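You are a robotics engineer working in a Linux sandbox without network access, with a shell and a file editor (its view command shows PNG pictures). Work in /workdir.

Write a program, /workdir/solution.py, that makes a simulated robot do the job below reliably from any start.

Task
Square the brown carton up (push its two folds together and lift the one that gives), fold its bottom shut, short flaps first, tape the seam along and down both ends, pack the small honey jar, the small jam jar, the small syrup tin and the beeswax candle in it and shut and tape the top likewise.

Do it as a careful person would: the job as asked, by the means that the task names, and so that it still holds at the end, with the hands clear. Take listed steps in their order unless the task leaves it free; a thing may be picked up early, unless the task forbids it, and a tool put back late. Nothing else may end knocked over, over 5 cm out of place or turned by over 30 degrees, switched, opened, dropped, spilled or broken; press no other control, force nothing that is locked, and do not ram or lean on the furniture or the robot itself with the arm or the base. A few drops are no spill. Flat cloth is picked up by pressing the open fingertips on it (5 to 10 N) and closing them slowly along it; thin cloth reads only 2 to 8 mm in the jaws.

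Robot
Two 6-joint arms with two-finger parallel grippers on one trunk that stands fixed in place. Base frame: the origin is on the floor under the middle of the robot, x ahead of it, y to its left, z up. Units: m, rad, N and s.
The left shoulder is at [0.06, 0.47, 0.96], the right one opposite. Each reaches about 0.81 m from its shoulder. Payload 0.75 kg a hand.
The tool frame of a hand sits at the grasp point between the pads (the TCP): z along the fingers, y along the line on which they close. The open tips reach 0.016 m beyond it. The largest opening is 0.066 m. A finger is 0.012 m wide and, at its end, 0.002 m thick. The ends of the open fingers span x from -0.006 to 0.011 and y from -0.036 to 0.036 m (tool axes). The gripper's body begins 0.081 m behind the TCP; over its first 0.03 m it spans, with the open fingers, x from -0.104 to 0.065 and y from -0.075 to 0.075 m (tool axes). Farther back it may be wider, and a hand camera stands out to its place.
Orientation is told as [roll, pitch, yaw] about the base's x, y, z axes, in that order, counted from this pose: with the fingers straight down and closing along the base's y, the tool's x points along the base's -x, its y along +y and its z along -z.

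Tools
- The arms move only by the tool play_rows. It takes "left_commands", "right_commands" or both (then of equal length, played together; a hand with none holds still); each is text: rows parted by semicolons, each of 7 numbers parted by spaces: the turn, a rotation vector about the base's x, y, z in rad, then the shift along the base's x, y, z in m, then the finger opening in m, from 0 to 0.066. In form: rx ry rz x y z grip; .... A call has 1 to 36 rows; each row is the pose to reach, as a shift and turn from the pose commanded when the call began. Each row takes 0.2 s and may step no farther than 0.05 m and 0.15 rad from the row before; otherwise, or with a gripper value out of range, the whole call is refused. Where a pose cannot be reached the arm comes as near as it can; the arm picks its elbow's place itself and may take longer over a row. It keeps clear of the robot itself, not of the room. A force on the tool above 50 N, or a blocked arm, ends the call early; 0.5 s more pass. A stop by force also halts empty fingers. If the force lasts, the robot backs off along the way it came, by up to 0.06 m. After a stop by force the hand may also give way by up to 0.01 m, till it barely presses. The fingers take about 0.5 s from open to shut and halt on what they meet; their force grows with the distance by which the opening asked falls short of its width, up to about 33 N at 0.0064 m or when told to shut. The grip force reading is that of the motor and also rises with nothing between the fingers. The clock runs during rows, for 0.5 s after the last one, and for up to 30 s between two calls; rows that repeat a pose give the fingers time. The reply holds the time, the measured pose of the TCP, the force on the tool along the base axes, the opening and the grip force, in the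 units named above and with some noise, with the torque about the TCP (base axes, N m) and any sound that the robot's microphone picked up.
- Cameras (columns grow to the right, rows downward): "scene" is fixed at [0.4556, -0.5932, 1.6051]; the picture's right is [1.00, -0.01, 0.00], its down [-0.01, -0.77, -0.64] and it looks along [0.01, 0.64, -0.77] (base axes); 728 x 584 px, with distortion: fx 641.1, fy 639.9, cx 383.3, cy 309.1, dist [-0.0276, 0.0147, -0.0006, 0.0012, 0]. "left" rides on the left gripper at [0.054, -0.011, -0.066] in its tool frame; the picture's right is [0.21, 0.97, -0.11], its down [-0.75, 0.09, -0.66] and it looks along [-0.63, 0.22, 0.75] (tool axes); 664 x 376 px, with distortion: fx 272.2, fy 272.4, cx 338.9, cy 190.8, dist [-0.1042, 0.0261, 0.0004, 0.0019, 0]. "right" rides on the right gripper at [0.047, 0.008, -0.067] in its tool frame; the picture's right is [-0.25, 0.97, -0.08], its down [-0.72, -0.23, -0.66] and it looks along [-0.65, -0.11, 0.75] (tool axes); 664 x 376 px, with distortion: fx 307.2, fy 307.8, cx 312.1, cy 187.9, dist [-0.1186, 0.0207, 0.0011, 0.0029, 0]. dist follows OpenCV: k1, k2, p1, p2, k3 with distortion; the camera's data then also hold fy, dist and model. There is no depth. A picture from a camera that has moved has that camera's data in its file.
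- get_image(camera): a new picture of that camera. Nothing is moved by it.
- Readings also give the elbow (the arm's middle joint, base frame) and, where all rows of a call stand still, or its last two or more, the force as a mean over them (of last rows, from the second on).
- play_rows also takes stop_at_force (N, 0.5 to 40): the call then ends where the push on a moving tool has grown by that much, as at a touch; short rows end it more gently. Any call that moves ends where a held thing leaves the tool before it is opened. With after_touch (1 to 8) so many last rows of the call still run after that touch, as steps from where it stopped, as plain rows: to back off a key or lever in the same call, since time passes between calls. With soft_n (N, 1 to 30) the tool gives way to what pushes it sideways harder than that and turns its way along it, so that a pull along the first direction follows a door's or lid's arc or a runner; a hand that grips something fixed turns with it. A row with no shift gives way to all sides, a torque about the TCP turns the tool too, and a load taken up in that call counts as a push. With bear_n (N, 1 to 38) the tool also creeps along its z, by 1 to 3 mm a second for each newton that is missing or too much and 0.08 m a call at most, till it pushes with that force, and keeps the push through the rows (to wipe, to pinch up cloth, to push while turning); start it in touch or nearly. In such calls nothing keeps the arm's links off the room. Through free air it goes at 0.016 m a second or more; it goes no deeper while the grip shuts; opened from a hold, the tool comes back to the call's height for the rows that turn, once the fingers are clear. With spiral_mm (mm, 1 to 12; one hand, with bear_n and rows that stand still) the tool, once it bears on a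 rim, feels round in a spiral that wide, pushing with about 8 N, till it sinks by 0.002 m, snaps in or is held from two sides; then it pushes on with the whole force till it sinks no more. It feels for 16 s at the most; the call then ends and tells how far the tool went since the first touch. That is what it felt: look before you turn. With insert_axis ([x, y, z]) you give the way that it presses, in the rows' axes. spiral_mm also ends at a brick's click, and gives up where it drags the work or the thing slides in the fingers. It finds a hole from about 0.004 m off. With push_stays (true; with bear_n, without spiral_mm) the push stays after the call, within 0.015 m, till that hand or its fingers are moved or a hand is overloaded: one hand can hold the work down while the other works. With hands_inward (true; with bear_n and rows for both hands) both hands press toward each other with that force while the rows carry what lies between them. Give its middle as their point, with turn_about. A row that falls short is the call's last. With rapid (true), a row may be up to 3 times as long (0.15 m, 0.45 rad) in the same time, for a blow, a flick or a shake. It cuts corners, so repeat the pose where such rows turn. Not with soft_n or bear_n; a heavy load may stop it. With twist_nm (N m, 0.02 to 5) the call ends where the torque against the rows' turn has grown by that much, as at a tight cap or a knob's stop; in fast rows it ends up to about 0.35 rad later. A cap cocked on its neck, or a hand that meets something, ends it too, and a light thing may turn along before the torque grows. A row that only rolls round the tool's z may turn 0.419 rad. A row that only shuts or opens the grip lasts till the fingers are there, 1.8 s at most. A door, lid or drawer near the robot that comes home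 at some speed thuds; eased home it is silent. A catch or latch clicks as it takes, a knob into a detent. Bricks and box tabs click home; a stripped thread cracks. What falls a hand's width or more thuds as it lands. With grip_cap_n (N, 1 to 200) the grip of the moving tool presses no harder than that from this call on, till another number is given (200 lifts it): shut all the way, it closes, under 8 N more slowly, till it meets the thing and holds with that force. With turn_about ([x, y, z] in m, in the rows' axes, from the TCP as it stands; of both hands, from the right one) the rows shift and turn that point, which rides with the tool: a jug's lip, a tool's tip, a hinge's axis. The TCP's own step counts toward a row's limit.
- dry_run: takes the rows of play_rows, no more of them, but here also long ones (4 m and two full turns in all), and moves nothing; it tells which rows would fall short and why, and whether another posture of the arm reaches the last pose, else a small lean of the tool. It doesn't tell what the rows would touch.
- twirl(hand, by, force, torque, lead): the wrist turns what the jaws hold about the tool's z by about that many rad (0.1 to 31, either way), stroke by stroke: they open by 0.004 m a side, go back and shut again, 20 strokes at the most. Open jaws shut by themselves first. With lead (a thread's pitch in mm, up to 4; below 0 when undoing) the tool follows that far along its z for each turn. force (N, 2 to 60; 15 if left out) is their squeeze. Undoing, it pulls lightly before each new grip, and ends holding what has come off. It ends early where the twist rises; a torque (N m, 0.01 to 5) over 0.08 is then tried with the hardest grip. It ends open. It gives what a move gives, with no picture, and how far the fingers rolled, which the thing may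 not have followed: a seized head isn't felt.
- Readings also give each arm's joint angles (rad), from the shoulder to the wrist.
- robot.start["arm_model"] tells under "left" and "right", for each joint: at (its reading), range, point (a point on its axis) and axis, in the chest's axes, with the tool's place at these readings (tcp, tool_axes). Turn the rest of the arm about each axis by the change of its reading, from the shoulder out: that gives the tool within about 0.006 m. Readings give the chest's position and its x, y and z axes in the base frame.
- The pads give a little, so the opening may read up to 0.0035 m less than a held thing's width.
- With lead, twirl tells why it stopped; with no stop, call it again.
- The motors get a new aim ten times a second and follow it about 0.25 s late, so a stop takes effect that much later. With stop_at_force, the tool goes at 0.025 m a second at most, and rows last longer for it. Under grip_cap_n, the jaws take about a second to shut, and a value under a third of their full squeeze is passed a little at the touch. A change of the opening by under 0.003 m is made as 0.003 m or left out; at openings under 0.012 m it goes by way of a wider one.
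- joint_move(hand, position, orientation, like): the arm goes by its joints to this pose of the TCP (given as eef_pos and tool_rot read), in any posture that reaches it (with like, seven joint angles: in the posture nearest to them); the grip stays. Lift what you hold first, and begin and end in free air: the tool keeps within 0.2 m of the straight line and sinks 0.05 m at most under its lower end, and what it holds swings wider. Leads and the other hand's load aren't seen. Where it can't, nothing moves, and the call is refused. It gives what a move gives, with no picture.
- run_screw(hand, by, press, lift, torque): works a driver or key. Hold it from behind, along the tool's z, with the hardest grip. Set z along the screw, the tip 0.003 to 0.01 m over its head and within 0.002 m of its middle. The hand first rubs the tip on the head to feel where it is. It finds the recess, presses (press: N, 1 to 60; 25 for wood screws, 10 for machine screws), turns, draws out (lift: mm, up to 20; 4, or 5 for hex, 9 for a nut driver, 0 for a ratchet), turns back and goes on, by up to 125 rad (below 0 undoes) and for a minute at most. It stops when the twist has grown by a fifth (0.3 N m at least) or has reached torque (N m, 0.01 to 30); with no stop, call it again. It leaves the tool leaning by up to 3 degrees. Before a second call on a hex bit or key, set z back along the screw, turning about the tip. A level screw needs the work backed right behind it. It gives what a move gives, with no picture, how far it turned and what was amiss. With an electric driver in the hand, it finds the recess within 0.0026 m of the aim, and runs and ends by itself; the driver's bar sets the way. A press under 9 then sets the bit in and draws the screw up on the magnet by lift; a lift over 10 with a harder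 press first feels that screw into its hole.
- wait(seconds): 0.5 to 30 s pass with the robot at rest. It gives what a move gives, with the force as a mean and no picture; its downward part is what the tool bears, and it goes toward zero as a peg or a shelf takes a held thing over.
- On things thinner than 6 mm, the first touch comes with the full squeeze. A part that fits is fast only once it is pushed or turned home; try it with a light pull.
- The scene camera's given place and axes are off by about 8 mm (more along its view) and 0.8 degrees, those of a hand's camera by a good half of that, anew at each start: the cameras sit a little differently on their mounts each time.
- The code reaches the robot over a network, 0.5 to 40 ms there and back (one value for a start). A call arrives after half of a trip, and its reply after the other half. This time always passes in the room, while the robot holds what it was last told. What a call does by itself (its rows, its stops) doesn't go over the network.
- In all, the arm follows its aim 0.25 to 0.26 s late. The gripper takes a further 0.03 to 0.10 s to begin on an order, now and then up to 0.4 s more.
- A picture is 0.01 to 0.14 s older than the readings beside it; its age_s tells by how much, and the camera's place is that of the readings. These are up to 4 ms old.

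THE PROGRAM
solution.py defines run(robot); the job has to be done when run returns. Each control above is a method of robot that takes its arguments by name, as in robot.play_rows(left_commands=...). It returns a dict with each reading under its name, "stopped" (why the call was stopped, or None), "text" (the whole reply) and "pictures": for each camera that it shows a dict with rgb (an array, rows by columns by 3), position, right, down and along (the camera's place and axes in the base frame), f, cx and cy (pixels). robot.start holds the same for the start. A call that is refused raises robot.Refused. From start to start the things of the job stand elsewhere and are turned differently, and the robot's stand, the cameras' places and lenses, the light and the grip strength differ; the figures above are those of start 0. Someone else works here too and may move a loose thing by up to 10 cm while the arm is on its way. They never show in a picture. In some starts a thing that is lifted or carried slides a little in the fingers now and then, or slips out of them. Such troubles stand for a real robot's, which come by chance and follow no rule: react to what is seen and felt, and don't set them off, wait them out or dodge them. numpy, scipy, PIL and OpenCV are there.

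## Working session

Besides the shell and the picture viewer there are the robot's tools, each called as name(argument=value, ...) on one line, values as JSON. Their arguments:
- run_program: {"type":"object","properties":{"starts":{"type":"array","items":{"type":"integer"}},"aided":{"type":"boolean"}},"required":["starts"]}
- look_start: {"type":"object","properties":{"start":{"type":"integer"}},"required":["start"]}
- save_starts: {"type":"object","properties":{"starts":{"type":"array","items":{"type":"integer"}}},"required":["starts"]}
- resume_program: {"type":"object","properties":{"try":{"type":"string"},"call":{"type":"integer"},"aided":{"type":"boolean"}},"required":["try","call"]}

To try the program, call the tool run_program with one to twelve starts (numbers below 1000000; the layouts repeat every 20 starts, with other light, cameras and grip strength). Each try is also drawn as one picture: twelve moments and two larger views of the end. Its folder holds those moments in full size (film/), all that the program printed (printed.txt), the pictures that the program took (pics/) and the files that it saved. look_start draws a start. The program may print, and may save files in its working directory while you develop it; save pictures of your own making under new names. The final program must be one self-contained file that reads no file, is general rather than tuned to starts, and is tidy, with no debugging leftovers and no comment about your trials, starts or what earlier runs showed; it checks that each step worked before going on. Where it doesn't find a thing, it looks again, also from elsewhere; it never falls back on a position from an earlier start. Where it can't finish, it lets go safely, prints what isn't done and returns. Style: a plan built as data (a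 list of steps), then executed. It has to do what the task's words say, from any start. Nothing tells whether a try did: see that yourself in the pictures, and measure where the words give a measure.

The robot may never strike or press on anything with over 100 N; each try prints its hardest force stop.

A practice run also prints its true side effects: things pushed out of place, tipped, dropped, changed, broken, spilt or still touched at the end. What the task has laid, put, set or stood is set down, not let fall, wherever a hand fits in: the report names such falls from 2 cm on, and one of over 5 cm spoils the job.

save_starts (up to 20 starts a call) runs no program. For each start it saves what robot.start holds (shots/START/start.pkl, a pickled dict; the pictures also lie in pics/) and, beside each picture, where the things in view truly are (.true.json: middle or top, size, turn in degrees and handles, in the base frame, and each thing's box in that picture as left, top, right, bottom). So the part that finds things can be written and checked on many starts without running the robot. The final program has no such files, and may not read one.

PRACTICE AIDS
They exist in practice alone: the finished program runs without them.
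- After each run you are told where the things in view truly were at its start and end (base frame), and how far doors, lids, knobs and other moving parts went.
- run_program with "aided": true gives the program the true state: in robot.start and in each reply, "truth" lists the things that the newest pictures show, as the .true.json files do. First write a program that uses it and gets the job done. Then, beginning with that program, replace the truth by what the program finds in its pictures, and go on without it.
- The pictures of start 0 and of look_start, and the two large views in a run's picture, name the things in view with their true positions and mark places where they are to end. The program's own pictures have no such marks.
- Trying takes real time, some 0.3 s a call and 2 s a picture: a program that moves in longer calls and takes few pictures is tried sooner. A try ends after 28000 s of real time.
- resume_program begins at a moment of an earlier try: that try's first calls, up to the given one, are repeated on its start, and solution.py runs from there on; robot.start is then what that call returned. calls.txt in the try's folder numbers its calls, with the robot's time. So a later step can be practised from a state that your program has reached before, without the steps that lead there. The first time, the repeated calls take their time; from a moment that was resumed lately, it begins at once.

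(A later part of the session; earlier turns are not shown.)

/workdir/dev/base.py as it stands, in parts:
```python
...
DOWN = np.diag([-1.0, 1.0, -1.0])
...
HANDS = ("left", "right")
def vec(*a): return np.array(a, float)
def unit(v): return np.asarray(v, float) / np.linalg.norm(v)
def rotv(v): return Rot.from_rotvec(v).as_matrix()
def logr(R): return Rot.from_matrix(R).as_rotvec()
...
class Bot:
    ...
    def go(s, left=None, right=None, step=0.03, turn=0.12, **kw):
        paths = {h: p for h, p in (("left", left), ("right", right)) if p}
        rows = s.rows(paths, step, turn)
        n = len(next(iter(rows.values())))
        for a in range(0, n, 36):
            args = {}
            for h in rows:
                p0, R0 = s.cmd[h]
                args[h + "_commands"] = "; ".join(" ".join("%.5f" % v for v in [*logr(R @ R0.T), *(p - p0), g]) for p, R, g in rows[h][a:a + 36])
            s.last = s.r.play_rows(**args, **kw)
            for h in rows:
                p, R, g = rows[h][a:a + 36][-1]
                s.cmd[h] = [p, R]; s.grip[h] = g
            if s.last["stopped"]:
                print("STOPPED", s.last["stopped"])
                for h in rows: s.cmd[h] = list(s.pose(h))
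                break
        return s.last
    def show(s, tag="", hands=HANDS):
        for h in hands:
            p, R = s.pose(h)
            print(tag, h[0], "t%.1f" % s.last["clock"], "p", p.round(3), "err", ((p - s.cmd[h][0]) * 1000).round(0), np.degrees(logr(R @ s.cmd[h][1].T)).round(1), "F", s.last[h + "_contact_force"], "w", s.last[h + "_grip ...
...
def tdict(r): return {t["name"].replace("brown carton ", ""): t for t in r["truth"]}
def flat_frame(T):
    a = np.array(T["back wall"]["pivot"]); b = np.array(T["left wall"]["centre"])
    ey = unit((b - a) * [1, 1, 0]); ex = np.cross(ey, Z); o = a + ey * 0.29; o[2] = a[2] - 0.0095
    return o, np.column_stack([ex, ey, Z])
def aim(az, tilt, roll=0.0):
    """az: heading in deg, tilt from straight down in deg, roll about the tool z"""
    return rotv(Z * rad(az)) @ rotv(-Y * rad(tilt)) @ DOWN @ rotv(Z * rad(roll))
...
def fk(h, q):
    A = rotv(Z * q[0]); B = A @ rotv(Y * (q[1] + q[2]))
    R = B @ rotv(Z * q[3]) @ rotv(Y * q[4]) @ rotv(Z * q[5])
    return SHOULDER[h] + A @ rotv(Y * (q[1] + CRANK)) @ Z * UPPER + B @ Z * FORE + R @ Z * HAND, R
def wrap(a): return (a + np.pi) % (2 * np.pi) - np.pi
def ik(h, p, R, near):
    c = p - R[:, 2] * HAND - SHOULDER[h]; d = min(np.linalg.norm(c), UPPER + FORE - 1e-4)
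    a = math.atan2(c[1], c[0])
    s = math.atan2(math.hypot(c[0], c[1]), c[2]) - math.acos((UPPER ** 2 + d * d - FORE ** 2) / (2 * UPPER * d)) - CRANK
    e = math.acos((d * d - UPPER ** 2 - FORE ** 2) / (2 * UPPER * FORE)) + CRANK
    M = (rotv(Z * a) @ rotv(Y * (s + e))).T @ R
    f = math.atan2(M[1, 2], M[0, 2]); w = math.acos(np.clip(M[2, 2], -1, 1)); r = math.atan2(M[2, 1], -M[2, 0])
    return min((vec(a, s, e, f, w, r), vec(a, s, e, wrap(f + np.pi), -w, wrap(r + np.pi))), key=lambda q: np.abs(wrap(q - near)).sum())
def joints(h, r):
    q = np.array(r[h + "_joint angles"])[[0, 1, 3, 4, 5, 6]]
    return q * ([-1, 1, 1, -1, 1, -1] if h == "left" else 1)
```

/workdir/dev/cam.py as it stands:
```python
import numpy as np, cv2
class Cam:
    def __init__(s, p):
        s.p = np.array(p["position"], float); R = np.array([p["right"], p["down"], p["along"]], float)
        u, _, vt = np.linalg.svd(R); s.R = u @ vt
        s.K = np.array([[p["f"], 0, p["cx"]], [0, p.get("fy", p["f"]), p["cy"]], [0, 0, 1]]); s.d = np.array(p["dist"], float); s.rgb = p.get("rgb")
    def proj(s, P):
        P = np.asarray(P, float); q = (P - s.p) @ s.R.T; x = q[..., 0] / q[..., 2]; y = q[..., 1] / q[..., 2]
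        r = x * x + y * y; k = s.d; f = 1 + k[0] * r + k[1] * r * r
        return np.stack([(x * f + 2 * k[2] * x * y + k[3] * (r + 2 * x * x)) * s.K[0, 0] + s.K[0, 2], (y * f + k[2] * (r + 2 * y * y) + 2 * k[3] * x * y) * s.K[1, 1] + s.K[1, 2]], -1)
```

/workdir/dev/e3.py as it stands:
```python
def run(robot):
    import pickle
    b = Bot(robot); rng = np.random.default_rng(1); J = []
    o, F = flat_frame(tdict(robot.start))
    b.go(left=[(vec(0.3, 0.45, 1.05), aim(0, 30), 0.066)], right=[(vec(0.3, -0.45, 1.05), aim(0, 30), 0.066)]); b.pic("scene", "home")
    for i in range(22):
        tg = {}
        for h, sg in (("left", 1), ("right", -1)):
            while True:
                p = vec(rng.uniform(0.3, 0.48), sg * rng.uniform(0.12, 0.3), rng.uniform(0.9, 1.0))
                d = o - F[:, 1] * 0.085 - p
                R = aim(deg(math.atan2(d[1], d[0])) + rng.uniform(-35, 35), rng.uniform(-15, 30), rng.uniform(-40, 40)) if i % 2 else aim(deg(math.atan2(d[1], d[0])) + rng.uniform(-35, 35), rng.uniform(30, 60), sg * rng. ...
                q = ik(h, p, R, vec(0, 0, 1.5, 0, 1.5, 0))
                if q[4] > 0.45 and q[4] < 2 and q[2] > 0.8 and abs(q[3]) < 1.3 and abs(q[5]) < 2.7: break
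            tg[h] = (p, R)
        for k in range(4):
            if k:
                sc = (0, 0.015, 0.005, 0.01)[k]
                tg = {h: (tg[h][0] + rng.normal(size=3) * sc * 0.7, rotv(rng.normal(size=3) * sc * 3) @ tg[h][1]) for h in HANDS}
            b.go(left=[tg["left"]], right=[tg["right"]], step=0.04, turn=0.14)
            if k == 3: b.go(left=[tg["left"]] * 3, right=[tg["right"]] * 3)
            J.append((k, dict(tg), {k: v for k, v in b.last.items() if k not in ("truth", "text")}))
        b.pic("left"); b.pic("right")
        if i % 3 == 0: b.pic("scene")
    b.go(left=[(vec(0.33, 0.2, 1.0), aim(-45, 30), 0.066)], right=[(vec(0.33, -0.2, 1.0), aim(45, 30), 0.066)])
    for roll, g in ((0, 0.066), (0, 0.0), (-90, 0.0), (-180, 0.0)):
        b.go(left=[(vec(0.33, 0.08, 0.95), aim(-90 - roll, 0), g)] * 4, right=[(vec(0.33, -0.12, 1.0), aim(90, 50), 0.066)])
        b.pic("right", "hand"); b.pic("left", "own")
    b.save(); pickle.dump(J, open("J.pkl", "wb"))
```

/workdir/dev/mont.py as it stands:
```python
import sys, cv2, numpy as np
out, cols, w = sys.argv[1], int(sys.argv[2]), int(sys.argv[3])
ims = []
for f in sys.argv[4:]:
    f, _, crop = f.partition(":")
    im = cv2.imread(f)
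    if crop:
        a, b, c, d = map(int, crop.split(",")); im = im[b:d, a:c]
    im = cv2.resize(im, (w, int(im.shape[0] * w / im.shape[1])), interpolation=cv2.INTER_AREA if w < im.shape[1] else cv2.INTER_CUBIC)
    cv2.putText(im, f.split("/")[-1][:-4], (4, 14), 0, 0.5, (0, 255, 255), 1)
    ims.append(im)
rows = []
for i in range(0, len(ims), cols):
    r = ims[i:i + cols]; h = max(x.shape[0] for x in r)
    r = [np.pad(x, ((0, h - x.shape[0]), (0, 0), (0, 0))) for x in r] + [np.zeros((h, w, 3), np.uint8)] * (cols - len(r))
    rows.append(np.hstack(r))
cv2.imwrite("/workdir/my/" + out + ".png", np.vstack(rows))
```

run_program(starts=[7], aided=true)

```text
start 7: the program ran to its end; ended at 150 s after 177 calls; force stops 0; side effects: none; picture: runs/005_start7/film.png
truly, at the start (base frame, m): brown carton middle [0.435, 0.008, 0.743], turned -102.0 degrees; small honey jar middle [0.351, 0.247, 0.775], turned -174.0 degrees; brown carton inside top [0.392, 0.017, 0.829], turned -102.0 degrees; small jam jar middle [0.483, 0.26, 0.772], turned 170.0 degrees; small syrup tin middle [0.303, -0.389, 0.776], turned 125.0 degrees; beeswax candle middle [0.565, -0.293, 0.77], turned 32.0 degrees; brown carton left bottom flap middle [0.354, 0.061, 0.75], turned to 0.0 degrees (shut 90.0, open 0.0); brown carton front bottom flap middle [0.343, 0.027, 0.743], turned to 0.0 degrees (shut 90.0, open 0.0); brown carton left wall middle [0.442, 0.042, 0.75], turned to 2.0 degrees (shut 90.0, open 0.0); brown carton back bottom flap middle [0.308, -0.139, 0.752], turned to 0.0 degrees (shut 90.0, open 0.0); brown carton right bottom flap middle [0.305, -0.174, 0.746], turned to -0.0 degrees (shut 90.0, open 0.0); brown carton back wall middle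 [0.4, -0.158, 0.752], turned to 178.0 degrees (shut 90.0, open 0.0); brown carton left top flap middle [0.53, 0.024, 0.75], turned to 0.0 degrees (shut 90.0, open 0.0); brown carton right wall middle [0.393, -0.193, 0.746], turned to 2.0 degrees (shut 90.0, open 0.0); brown carton front top flap middle [0.527, -0.011, 0.743], turned to 0.0 degrees (shut 90.0, open 0.0); brown carton back top flap middle [0.492, -0.178, 0.752], turned to 0.0 degrees (shut 90.0, open 0.0)
truly, at the end (base frame, m): small honey jar middle [0.351, 0.247, 0.775], turned -174.0 degrees; small jam jar middle [0.483, 0.26, 0.772], turned 170.0 degrees; small syrup tin middle [0.303, -0.389, 0.776], turned 125.0 degrees; beeswax candle middle [0.565, -0.293, 0.77], turned 32.0 degrees; brown carton left bottom flap middle [0.354, 0.061, 0.75], turned to 0.0 degrees (shut 90.0, open 0.0); brown carton front bottom flap middle [0.343, 0.027, 0.743], turned to 0.0 degrees (shut 90.0, open 0.0); brown carton left wall middle [0.442, 0.042, 0.75], turned to 2.0 degrees (shut 90.0, open 0.0); brown carton left top flap middle [0.53, 0.024, 0.75], turned to 0.0 degrees (shut 90.0, open 0.0); brown carton back bottom flap middle [0.308, -0.139, 0.752], turned to 0.0 degrees (shut 90.0, open 0.0); brown carton front top flap middle [0.527, -0.011, 0.743], turned to 0.0 degrees (shut 90.0, open 0.0); brown carton back wall middle [0.4, -0.158, 0.752], turned to 178.0 degrees (shut 90.0, open 0.0); brown carton right bottom flap middle [0.305, -0.174, 0.746], turned to -0.0 degrees (shut 90.0, open 0.0); brown carton right wall middle [0.393, -0.193, 0.746], turned to 2.0 degrees (shut 90.0, open 0.0); brown carton back top flap middle [0.492, -0.178, 0.752], turned to 0.0 degrees (shut 90.0, open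 0.0); brown carton right top flap middle [0.481, -0.211, 0.746], turned to -0.0 degrees (shut 90.0, open 0.0); carton leaflet middle [0.757, 0.004, 0.874], turned -78.0 degrees
truly, parts that move: brown carton left bottom flap turns from 90 (shut) to 0 (open) degrees: 0 at the start, 0 to 0 on the way, 0 at the end; brown carton front bottom flap turns from 90 (shut) to 0 (open) degrees: 0 at the start, 0 to 0 on the way, 0 at the end; brown carton left wall turns from 90 (shut) to 0 (open) degrees: 2 at the start, 2 to 2 on the way, 2 at the end; brown carton back bottom flap turns from 90 (shut) to 0 (open) degrees: 0 at the start, 0 to 0 on the way, 0 at the end; brown carton right bottom flap turns from 90 (shut) to 0 (open) degrees: -0 at the start, -0 to -0 on the way, -0 at the end; brown carton back wall turns from 90 (shut) to 0 (open) degrees: 178 at the start, 178 to 178 on the way, 178 at the end; brown carton left top flap turns from 90 (shut) to 0 (open) degrees: 0 at the start, 0 to 0 on the way, 0 at the end; brown carton right wall turns from 90 (shut) to 0 (open) degrees: 2 at the start, 2 to 2 on the way, 2 at the end
```

```bash
cd /workdir; python3 -c "import matplotlib; print(matplotlib.__version__)"; python3 -c "import mujoco" ; python3 -c "import torch"; python3 -c "import sklearn"; python3 -c "import numba"; which gcc g++
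cat > dev/plot.py <<'EOF'
import numpy as np, cv2
def scatter(series, title="", w=400, h=280, lines=False):
    im = np.full((h, w, 3), 255, np.uint8); A = np.vstack([np.column_stack(s) for s in series]); lo, hi = A.min(0), A.max(0); hi = np.maximum(hi, lo + 1e-9)
    f = lambda x, y: (int(10 + (x - lo[0]) / (hi[0] - lo[0]) * (w - 20)), int(h - 10 - (y - lo[1]) / (hi[1] - lo[1]) * (h - 40)))
    cv2.line(im, f(lo[0], 0), f(hi[0], 0), (200,) * 3); cv2.line(im, f(0, lo[1]), f(0, hi[1]), (200,) * 3)
    for s, c in zip(series, [(200, 0, 0), (0, 0, 220), (0, 150, 0), (0, 150, 220), (200, 0, 200), (0, 0, 0)]):
        P = [f(x, y) for x, y in zip(*s)]
        for p in P: cv2.circle(im, p, 2, c, -1)
        if lines: cv2.polylines(im, [np.array(P)], False, c)
    cv2.putText(im, "%s x[%.3g,%.3g] y[%.3g,%.3g]" % (title, lo[0], hi[0], lo[1], hi[1]), (4, 14), 0, 0.42, (0, 0, 0)); cv2.rectangle(im, (0, 0), (w - 1, h - 1), (0, 0, 0))
    return im
def grid(ims, cols, name="b"):
    ims = ims + [np.zeros_like(ims[0])] * (-len(ims) % cols)
    cv2.imwrite("/workdir/my/%s.png" % name, np.vstack([np.hstack(ims[i:i + cols]) for i in range(0, len(ims), cols)]))
EOF
cat > dev/a3.py <<'EOF'
from base import *; from plot import *; import pickle
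J = pickle.load(open("/workdir/runs/005_start7/J.pkl", "rb"))
D = {}
for h in HANDS:
    qc = []; qm = []; er = []
    for k, tg, r in J:
        q = joints(h, r); p = np.array(r[h + "_eef_pos"]); R = Rot.from_euler("xyz", r[h + "_tool_rot"]).as_matrix() @ DOWN
        er.append(fk(h, q)[0] - p); qm.append(ik(h, p, R, q)); qc.append(ik(h, *tg[h], q))
    D[h] = np.array(qc), np.array(qm); print(np.mean(er, 0), np.std(er, 0))
ims = []
for j in range(6):
    ims.append(scatter([(np.clip(D[h][0][1:, j] - D[h][1][:-1, j], -.15, .15), (D[h][1] - D[h][0])[1:, j]) for h in HANDS], "j%d" % j))
grid(ims, 3)
EOF
cd dev; python3 a3.py; cd ../runs/005_start7;  python3 /workdir/dev/mont.py a 2 664 $(ls pics/*right.png | tail -4)
```

```text
[ 0.0000186   0.00001206 -0.00006599] [0.00029924 0.00026433 0.00033135]
[ 0.00001247  0.00004939 -0.00003602] [0.00024503 0.000232   0.00036833]Traceback (most recent call last):
  File "<string>", line 1, in <module>
    import matplotlib; print(matplotlib.__version__)
    ^^^^^^^^^^^^^^^^^
ModuleNotFoundError: No module named 'matplotlib'
Traceback (most recent call last):
  File "<string>", line 1, in <module>
    import torch
ModuleNotFoundError: No module named 'torch'
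Traceback (most recent call last):
  File "<string>", line 1, in <module>
    import sklearn
ModuleNotFoundError: No module named 'sklearn'
Traceback (most recent call last):
  File "<string>", line 1, in <module>
    import numba
ModuleNotFoundError: No module named 'numba'
which: no gcc in (/usr/local/sbin:/usr/local/bin:/usr/sbin:/usr/bin:/sbin:/bin)
which: no g++ in (/usr/local/sbin:/usr/local/bin:/usr/sbin:/usr/bin:/sbin:/bin)
```

View /workdir/my/b.png

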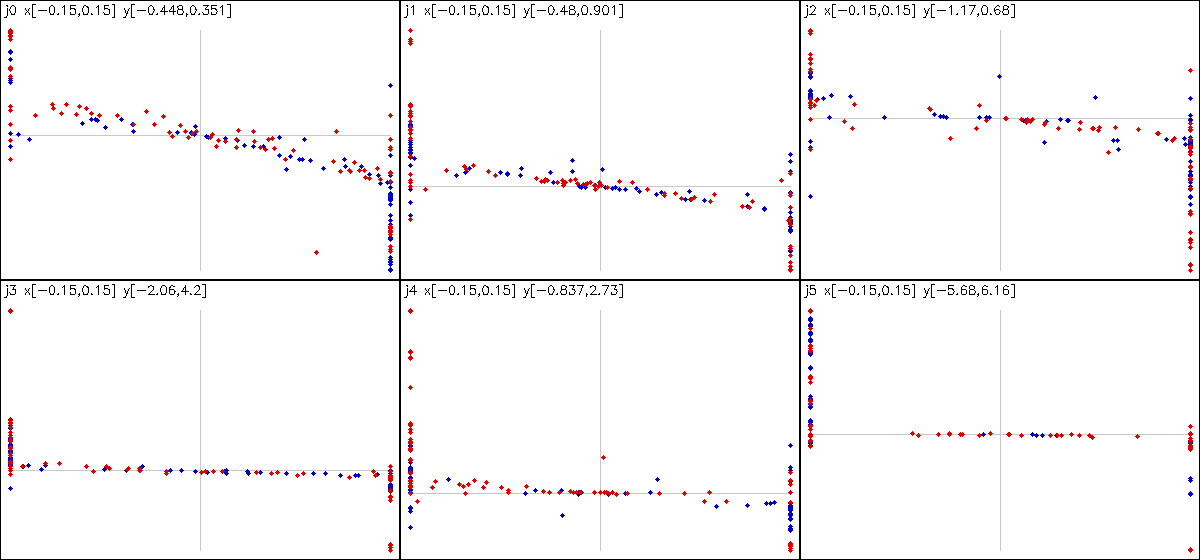

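View /workdir/my/a.png

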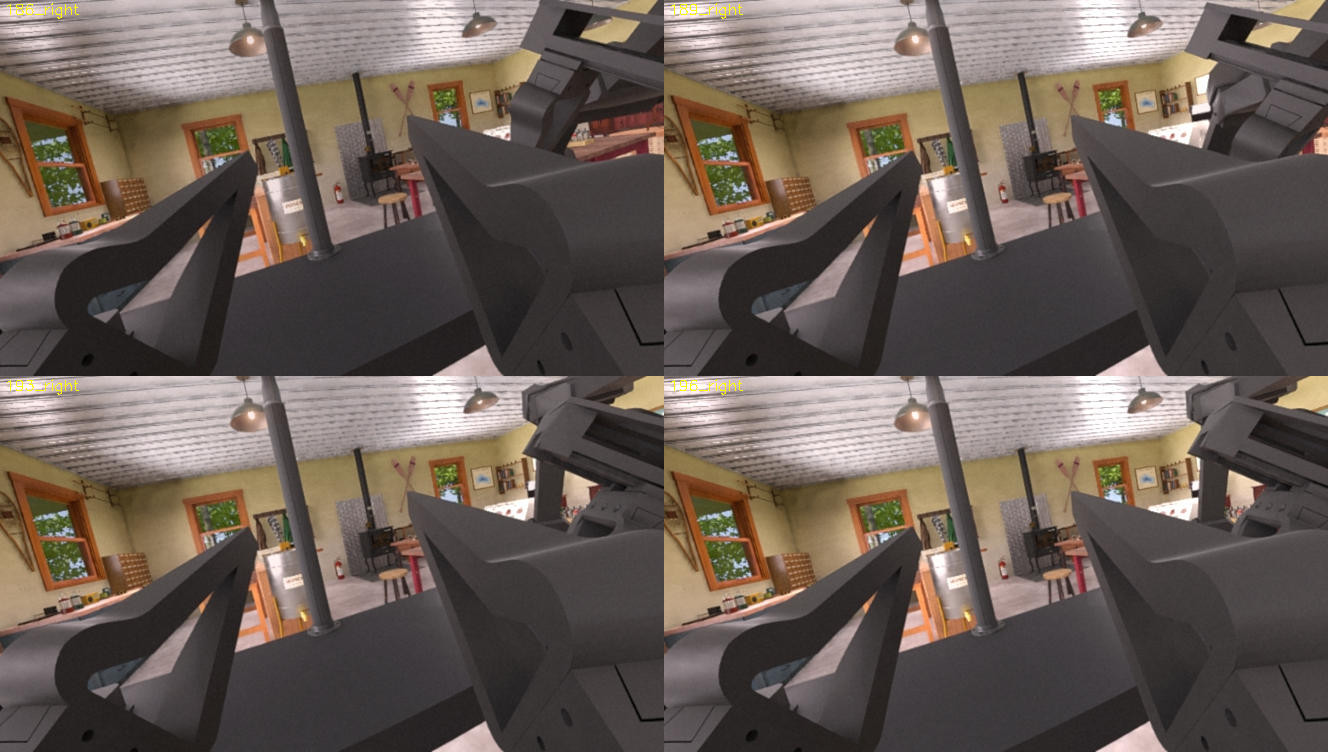

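```bash
cd /workdir/dev
python3 - <<'EOF'
s = open("base.py").read()
s = s.replace('''            if s.last["stopped"]:
                print("STOPPED", s.last["stopped"])
''', '''            odd = [l for l in s.last["text"].split("\\n") if not l.startswith(("clock", "left_", "right_", "chest", "left joints", "right joints"))]
            if odd: print("TEXT", odd)
            if s.last["stopped"]:
''')
s = s.replace('''    def show(s,''', '''    def jgo(s, **tg):
        paths = {}
        Q = {h: (ik(h, *s.cmd[h], joints(h, s.last)), ik(h, t[0], t[1], t[3] if len(t) > 3 else vec(0, 0, 1.5, 0, 1.5, 0) if False else joints(h, s.last) * [1, 1, 1, 0, 1, 0])) for h, t in tg.items()}
        n = int(max(np.abs((b - a) * [2, 2, 1.5, 1.2, 1, 1]).max() for a, b in Q.values()) / 0.1) + 1
        for h, (a, b) in Q.items():
            paths[h] = [(*fk(h, a + (b - a) * (i + 1) / n), tg[h][2] if len(tg[h]) > 2 else None) for i in range(n)]
        return s.go(**paths, step=0.049, turn=0.149)
    def show(s,''')
s = s.replace("key=lambda q: np.abs(wrap(q - near)).sum())", "key=lambda q: abs(q[3] - near[3]))")
open("base.py", "w").write(s)
s = open("e3.py").read()
s = s.replace('''b.go(left=[tg["left"]], right=[tg["right"]], step=0.04, turn=0.14)''', '''b.jgo(**tg)''').replace("0.12, 0.3", "0.14, 0.3").replace("q[2] > 0.8", "q[2] > 1.0").replace("< 2.7", "< 2.5")
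s = s.replace('''b.go(left=[(vec(0.33, 0.2, 1.0), aim(-45, 30), 0.066)], right=[(vec(0.33, -0.2, 1.0), aim(45, 30), 0.066)])''', '''b.jgo(left=(vec(0.33, 0.2, 1.0), aim(-45, 30), 0.066), right=(vec(0.33, -0.2, 1.0), aim(45, 30), 0.066))''').replace("vec(0.33, -0.12, 1.0)", "vec(0.33, -0.2, 1.0)")
open("e3.py", "w").write(s)
EOF
./mk base.py e3.py
```

```text
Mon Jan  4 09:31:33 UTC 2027
```

run_program(starts=[7], aided=true)

```text
start 7: the program ran to its end; ended at 254 s after 183 calls; force stops 0; side effects: none; picture: runs/006_start7/film.png
truly, at the start (base frame, m): brown carton middle [0.435, 0.008, 0.743], turned -102.0 degrees; small honey jar middle [0.351, 0.247, 0.775], turned -174.0 degrees; brown carton inside top [0.392, 0.017, 0.829], turned -102.0 degrees; small jam jar middle [0.483, 0.26, 0.772], turned 170.0 degrees; small syrup tin middle [0.303, -0.389, 0.776], turned 125.0 degrees; beeswax candle middle [0.565, -0.293, 0.77], turned 32.0 degrees; brown carton left bottom flap middle [0.354, 0.061, 0.75], turned to 0.0 degrees (shut 90.0, open 0.0); brown carton front bottom flap middle [0.343, 0.027, 0.743], turned to 0.0 degrees (shut 90.0, open 0.0); brown carton left wall middle [0.442, 0.042, 0.75], turned to 2.0 degrees (shut 90.0, open 0.0); brown carton back bottom flap middle [0.308, -0.139, 0.752], turned to 0.0 degrees (shut 90.0, open 0.0); brown carton right bottom flap middle [0.305, -0.174, 0.746], turned to -0.0 degrees (shut 90.0, open 0.0); brown carton back wall middle [0.4, -0.158, 0.752], turned to 178.0 degrees (shut 90.0, open 0.0); brown carton left top flap middle [0.53, 0.024, 0.75], turned to 0.0 degrees (shut 90.0, open 0.0); brown carton right wall middle [0.393, -0.193, 0.746], turned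 to 2.0 degrees (shut 90.0, open 0.0); brown carton front top flap middle [0.527, -0.011, 0.743], turned to 0.0 degrees (shut 90.0, open 0.0); brown carton back top flap middle [0.492, -0.178, 0.752], turned to 0.0 degrees (shut 90.0, open 0.0)
truly, at the end (base frame, m): small honey jar middle [0.351, 0.247, 0.775], turned -174.0 degrees; brown carton inside top [0.392, 0.017, 0.829], turned -102.0 degrees; small jam jar middle [0.483, 0.26, 0.772], turned 170.0 degrees; small syrup tin middle [0.303, -0.389, 0.776], turned 125.0 degrees; beeswax candle middle [0.565, -0.293, 0.77], turned 32.0 degrees; brown carton left bottom flap middle [0.354, 0.061, 0.75], turned to 0.0 degrees (shut 90.0, open 0.0); brown carton front bottom flap middle [0.343, 0.027, 0.743], turned to 0.0 degrees (shut 90.0, open 0.0); brown carton left wall middle [0.442, 0.042, 0.75], turned to 2.0 degrees (shut 90.0, open 0.0); brown carton back bottom flap middle [0.308, -0.139, 0.752], turned to 0.0 degrees (shut 90.0, open 0.0); brown carton right bottom flap middle [0.305, -0.174, 0.746], turned to -0.0 degrees (shut 90.0, open 0.0); brown carton back wall middle [0.4, -0.158, 0.752], turned to 178.0 degrees (shut 90.0, open 0.0); brown carton right wall middle [0.393, -0.193, 0.746], turned to 2.0 degrees (shut 90.0, open 0.0); brown carton left top flap middle [0.53, 0.024, 0.75], turned to 0.0 degrees (shut 90.0, open 0.0); brown carton right top flap middle [0.481, -0.211, 0.746], turned to -0.0 degrees (shut 90.0, open 0.0); brown carton back top flap middle [0.492, -0.178, 0.752], turned to 0.0 degrees (shut 90.0, open 0.0); brown carton front top flap middle [0.527, -0.011, 0.743], turned to 0.0 degrees (shut 90.0, open 0.0)
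truly, parts that move: brown carton left bottom flap turns from 90 (shut) to 0 (open) degrees: 0 at the start, 0 to 0 on the way, 0 at the end; brown carton front bottom flap turns from 90 (shut) to 0 (open) degrees: 0 at the start, 0 to 0 on the way, 0 at the end; brown carton left wall turns from 90 (shut) to 0 (open) degrees: 2 at the start, 2 to 2 on the way, 2 at the end; brown carton back bottom flap turns from 90 (shut) to 0 (open) degrees: 0 at the start, 0 to 0 on the way, 0 at the end; brown carton right bottom flap turns from 90 (shut) to 0 (open) degrees: -0 at the start, -0 to -0 on the way, -0 at the end; brown carton back wall turns from 90 (shut) to 0 (open) degrees: 178 at the start, 178 to 178 on the way, 178 at the end; brown carton left top flap turns from 90 (shut) to 0 (open) degrees: 0 at the start, 0 to 0 on the way, 0 at the end; brown carton right wall turns from 90 (shut) to 0 (open) degrees: 2 at the start, 2 to 2 on the way, 2 at the end
```

```bash
cd /workdir/dev; sed -i 's/005_start7/006_start7/' a3.py; python3 a3.py; cd ../runs/006_start7;  python3 /workdir/dev/mont.py a 2 664 $(ls pics/*right.png | tail -4)
```

```text
[-0.00006139 -0.00007167 -0.0000337 ] [0.00022266 0.00024571 0.0002938 ]
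[ 0.00002052 -0.00000224 -0.00005719] [0.00027011 0.00024183 0.00032743]
```

View /workdir/my/b.png

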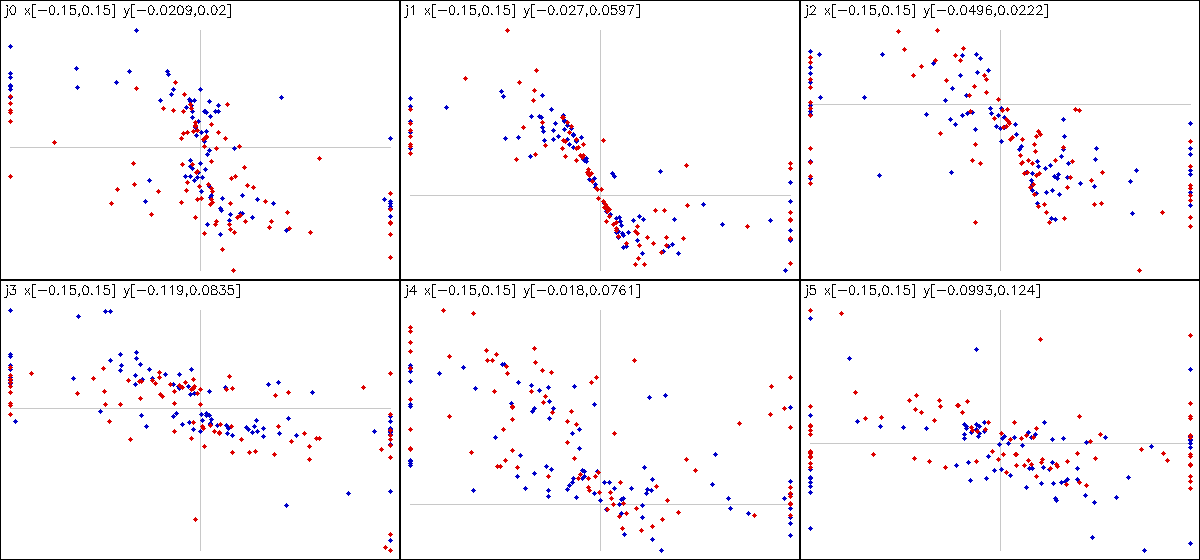

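View /workdir/my/a.png

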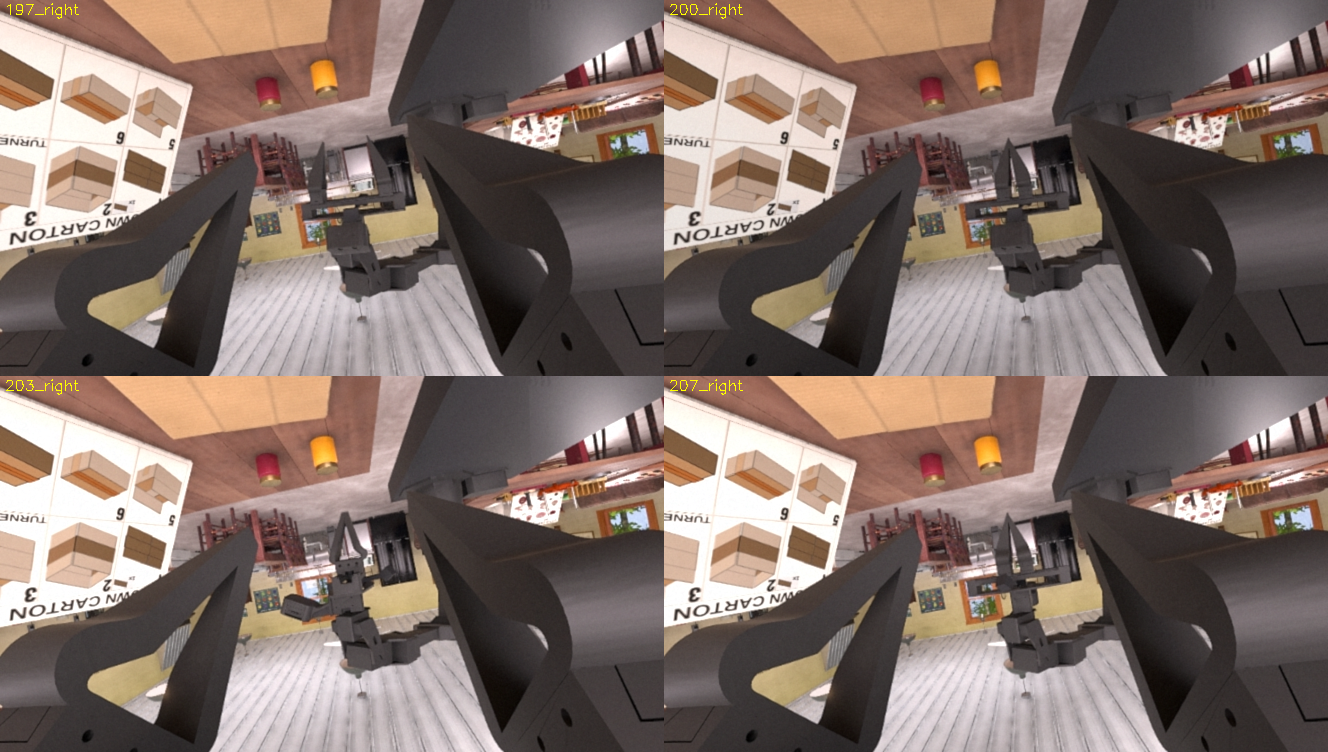

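```bash
cd /workdir/dev; cat >> a3.py <<'EOF'
ims = []
for h in HANDS:
    E = np.array([np.r_[np.array(r[h + "_eef_pos"]) - tg[h][0], logr(Rot.from_euler("xyz", r[h + "_tool_rot"]).as_matrix() @ DOWN @ tg[h][1].T)] for k, tg, r in J])
    ims.append(scatter([(np.arange(len(E)), E[:, j]) for j in range(3)], h + " pos", lines=True, w=600, h=220)); ims.append(scatter([(np.arange(len(E)), E[:, j]) for j in range(3, 6)], h + " rot", lines=True, w=600, h=220))
grid(ims, 2)
from cam import Cam
L = pickle.load(open("/workdir/runs/006_start7/log.pkl", "rb")); ims = []
for e, ax in zip([e for e in L if e["tag"] == "hand"], (1, 1, 0)):
    C = Cam(e["pic"]); r = e["read"]; p = np.array(r["left_eef_pos"]); R = Rot.from_euler("xyz", r["left_tool_rot"]).as_matrix() @ DOWN
    u, v = np.meshgrid(np.arange(500), np.arange(520))
    P = p + ((u - 280) / 2000)[..., None] * R[:, ax] + ((v - 460) / 2000)[..., None] * R[:, 2]
    m = C.proj(P).astype(np.float32); im = cv2.remap(C.rgb[..., ::-1], m[..., 0], m[..., 1], cv2.INTER_CUBIC); im = (255 * (im / 255.) ** 0.6).astype(np.uint8)
    for x in range(0, 500, 40):
        for y in range(20, 520, 40): cv2.circle(im, (x, y), 3 if (x, y) == (280, 460) else 1, (0, 255, 0), -1)
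    ims.append(im)
grid(ims, 3, "a")
EOF
python3 a3.py
```

```text
[-0.00006139 -0.00007167 -0.0000337 ] [0.00022266 0.00024571 0.0002938 ]
[ 0.00002052 -0.00000224 -0.00005719] [0.00027011 0.00024183 0.00032743]
```

View /workdir/my/b.png

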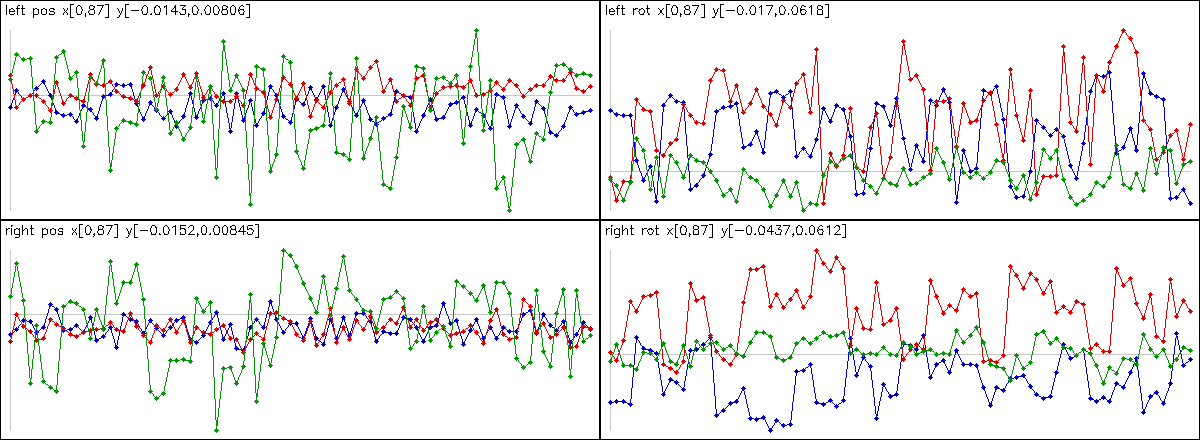

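View /workdir/my/a.png

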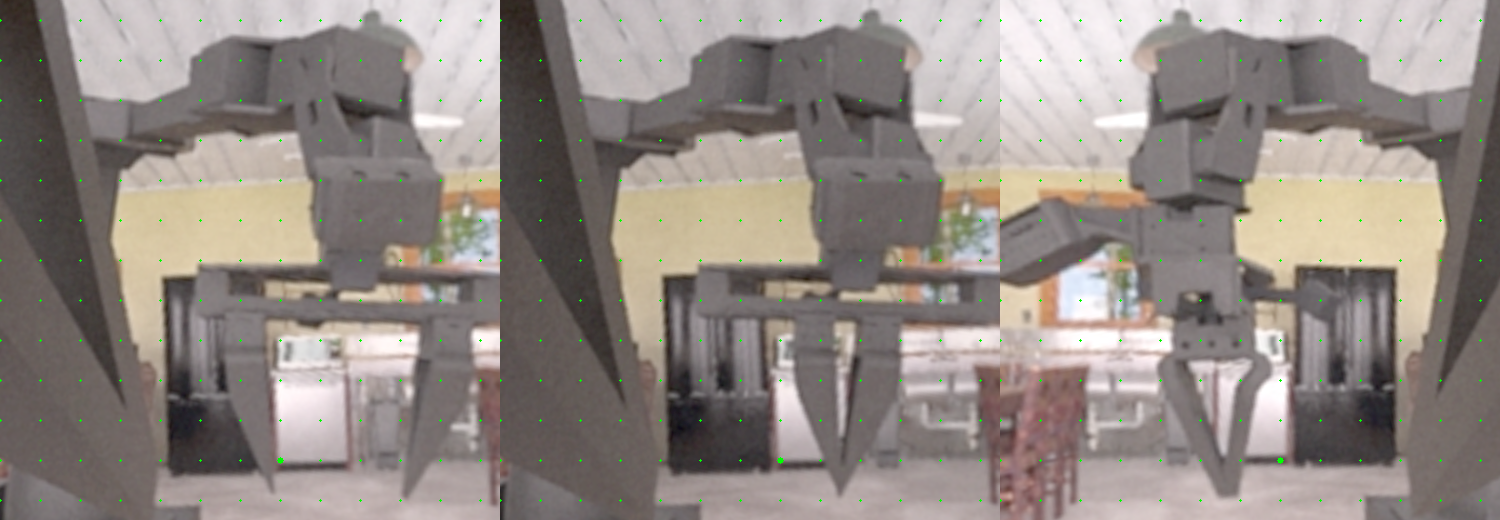

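```bash
cd /workdir/dev; cat > a4.py <<'EOF'
from base import *; from plot import *; import pickle, copy, itertools
from cam import Cam
from scipy.optimize import least_squares, minimize
from scipy.ndimage import map_coordinates as mc
L = pickle.load(open("/workdir/runs/006_start7/log.pkl", "rb"))
T = {}
for e in L: T.update(tdict(e))
o, F = flat_frame(T)
def seg(a, b, n=25): 
    a, b = np.array(a), np.array(b); return [(a + (b - a) * t, unit(b - a)) for t in np.linspace(0.05, 0.95, n)]
S = seg((-.1355, -.287, .012), (-.1355, -.053, .012), 30) + seg((-.1355, -.047, .003), (-.1355, .117, .003)) + seg((-.135, .119, .004), (.135, .119, .004), 30) + seg((.1355, .117, .003), (.1355, -.047, .003)) + seg((.1355, -.053, .012), (.1355, -.287, .012), 30) + seg((.135, -.289, .012), (-.135, -.289, .012), 30)
P = o + np.array([s[0] for s in S]) @ F.T; N = np.cross(np.array([s[1] for s in S]), -Z) @ F.T
def moved(C, tcp, x):
    D = copy.copy(C); R = rotv(x[:3]); D.p = tcp + R @ (C.p - tcp) + x[3:6]; D.R = C.R @ R.T; return D
out = []; ims = []
for e in L:
    if e["cam"] == "scene" or e["tag"]: continue
    C = Cam(e["pic"]); h = e["cam"]; tcp = np.array(e["read"][h + "_eef_pos"]); I = cv2.GaussianBlur(C.rgb.astype(np.float32), (0, 0), 0.8)
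    gb = (I[..., 1] - I[..., 2]) / (I.sum(2) + 20); m = ((gb > 0.075) & (gb < 0.16) & (I[..., 1] > 110) & (I[..., 1] > 0.8 * I[..., 0])).astype(np.float32)
    dark = cv2.dilate(((I[..., 0] - I[..., 2] < 18) & (I.max(2) < 125)).astype(np.uint8), np.ones((7, 7)))
    def score(x, M, d):
        D = moved(C, tcp, np.r_[x, 0, 0, 0]); ok = ((P - D.p) @ D.R[2]) > 0.55 * np.linalg.norm(P - D.p, axis=1)
        a, b = D.proj(P[ok] - N[ok] * d), D.proj(P[ok] + N[ok] * d)
        return -(mc(M, a.T[::-1], order=1) - mc(M, b.T[::-1], order=1, mode="nearest")).clip(0).sum()
    M = cv2.GaussianBlur(m, (0, 0), 3); g = np.radians(np.arange(-8, 9, 2))
    x = min(itertools.product(g, g, g), key=lambda x: score(np.array(x), M, 0.01)); x = np.r_[x, 0, 0, 0]
    for rng in (10, 6, 3, 3):
        D = moved(C, tcp, x); a = D.proj(P); t = D.proj(P + np.cross(N, Z) * 1e-3) - a; n = np.c_[t[:, 1], -t[:, 0]]; n /= np.linalg.norm(n, axis=1)[:, None]; n *= np.sign(((D.proj(P + N * 1e-3) - a) * n).sum(1))[:, None]
        k = np.arange(-rng, rng + .1, .25); q = a[:, None] + n[:, None] * k[:, None]
        G = mc(I[..., 1], (q - n[:, None]).transpose(2, 0, 1)[::-1], order=1) - mc(I[..., 1], (q + n[:, None]).transpose(2, 0, 1)[::-1], order=1)
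        j = G.argmax(1); z = q[np.arange(len(j)), j]
        ok = (G.max(1) > 12) & (mc(dark, z.T[::-1], order=0, cval=1) == 0) & (mc(m, (z - 4 * n).T[::-1], order=0) > 0) & (z > 4).all(1) & (z < [659, 371]).all(1) & (((P - D.p) @ D.R[2]) > 0.55 * np.linalg.norm(P - D.p, axis=1))
        r = least_squares(lambda x: np.r_[((moved(C, tcp, x).proj(P[ok]) - z[ok]) * n[ok]).sum(1), x[3:] / 0.005, x[:3] / 0.1], x, loss="soft_l1", x_scale=0.01); x = r.x
    sd = np.sqrt(np.diag(np.linalg.inv(r.jac.T @ r.jac)))
    out.append(dict(h=h, x=x, sd=sd, read=e["read"], n=ok.sum(), rms=np.sqrt(np.mean(r.fun ** 2)), cam={k: v for k, v in e["pic"].items() if k != "rgb"}, obs=(P[ok], z[ok], n[ok])))
pickle.dump(out, open("/workdir/my/err7.pkl", "wb"))
for h in HANDS:
  for d in out:
    if d["h"] == h and d["sd"][3:].max() < 0.0022:
        R = Rot.from_euler("xyz", d["read"][h + "_tool_rot"]).as_matrix() @ DOWN; q = joints(h, d["read"]); A = rotv(Z * q[0])
        print(h[0], d["n"], "%.1f" % d["rms"], q.round(1), "arm", np.degrees(d["x"][:3] @ A).round(1), (d["x"][3:] @ A * 1000).round(0), "tool", np.degrees(d["x"][:3] @ R).round(1), (d["x"][3:] @ R * 1000).round(0))
EOF
python3 a4.py
```

```text
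(no output)
```

```bash
cd /workdir/dev; sed -i 's/np.array(\[s\[1\] for s in S\]), -Z)/np.array([s[1] for s in S]), Z)/' a4.py; python3 a4.py
```

```text
(no output)
```

```bash
cd /workdir/dev; sed -i 's/np.array(\[s\[1\] for s in S\]), Z)/np.array([s[1] for s in S]), -Z)/; s/max() < 0.0022/max() < 0.0035/' a4.py; python3 a4.py | head -44
```

```text
l 33 0.5 [-0.6  0.1  2.  -0.6  0.8  1.5] arm [-3.8  2.   3.7] [-6. -2.  4.] tool [ 1.2 -2.  -5.1] [-1. -6. -5.]
```

```bash
cd /workdir/dev; python3 - <<'EOF'
s=open('a4.py').read()
s=s.replace('''    sd = np''','''    im = C.rgb[..., ::-1].copy(); im[m > 0] = im[m > 0] // 2 + np.uint8([100, 0, 0])
    for u, g in zip(a, ok):
        if np.abs(u).max() < 2000: cv2.circle(im, tuple(u.round().astype(int)), 2, (0, 255, 0) if g else (0, 0, 255), -1)
    ims.append(cv2.resize(im, (442, 250)))
    sd = np''')+"grid(ims[:6],3)\n"
open('a4.py','w').write(s)
EOF
python3 a4.py
```

```text
l 33 0.5 [-0.6  0.1  2.  -0.6  0.8  1.5] arm [-3.8  2.   3.7] [-6. -2.  4.] tool [ 1.2 -2.  -5.1] [-1. -6. -5.]
```

View /workdir/my/b.png

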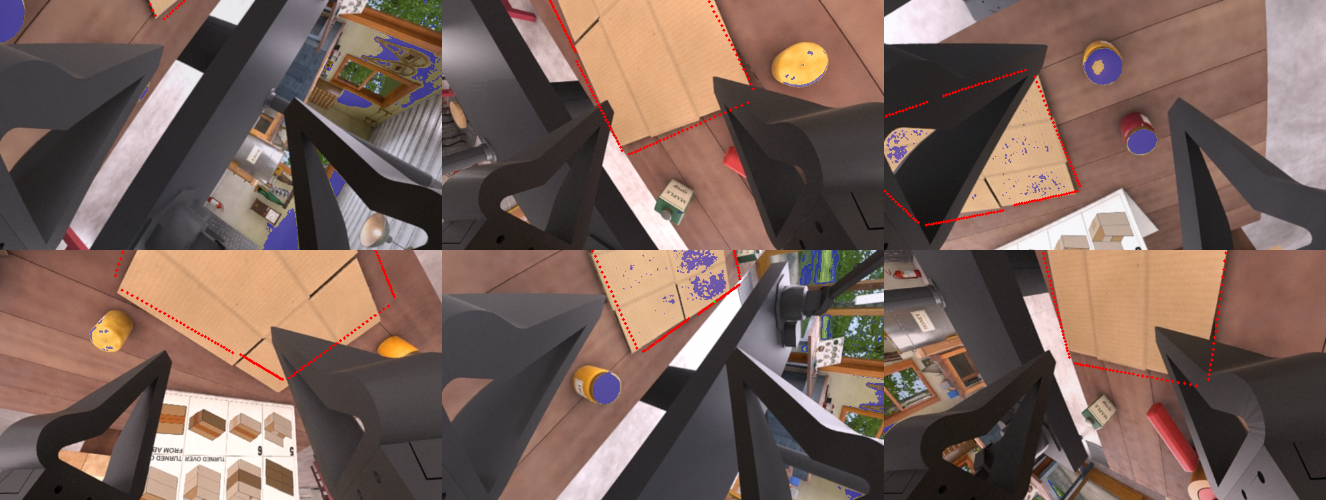

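```bash
cd /workdir/dev; sed -i 's/gb > 0.075/gb > 0.052/; s/I\[..., 1\] > 0.8 \* I/I[..., 1] > 0.76 * I/; s/max() < 0.0035/max() < 0.003/' a4.py; python3 a4.py | head -44
```

```text
l 138 1.2 [-0.7  0.6  1.2 -0.   1.4  1.3] arm [-2.7  1.6  4.4] [-5. -2.  2.] tool [ 2.2 -2.4 -4.3] [-0. -6. -1.]
l 102 0.6 [-0.5  0.2  1.8 -0.5  0.9  1.6] arm [-3.9  2.2  3.5] [-5.  1.  1.] tool [ 1.2 -2.3 -5. ] [ 1. -4. -3.]
l 126 1.2 [-0.6 -0.   1.9 -0.3  1.2  1. ] arm [-3.   1.9  4. ] [-7. -6.  6.] tool [ 1.8 -1.5 -4.8] [-2. -9. -5.]
l 108 0.9 [-0.6  0.1  2.  -0.6  0.8  1.5] arm [-3.5  2.6  4.7] [-6. -8.  8.] tool [ 1.1 -1.3 -6.2] [-8. -8. -6.]
l 140 0.9 [-0.5  0.1  1.9 -0.   1.1  1.4] arm [-2.9  0.6  5.4] [-12. -10.  -7.] tool [ 0.9 -2.4 -5.6] [ -8. -13.   6.]
r 73 1.2 [ 0.7  0.2  1.8 -0.1  1.3 -1. ] arm [0.7 4.5 2.8] [-7. -7.  3.] tool [-3.7  2.  -3.2] [10.  2. -1.]
r 58 1.5 [ 0.6  0.2  1.8  0.2  1.1 -0.9] arm [1.7 3.6 3.1] [-9. -6. -2.] tool [-4.2  1.3 -2.5] [10.  3.  1.]
```

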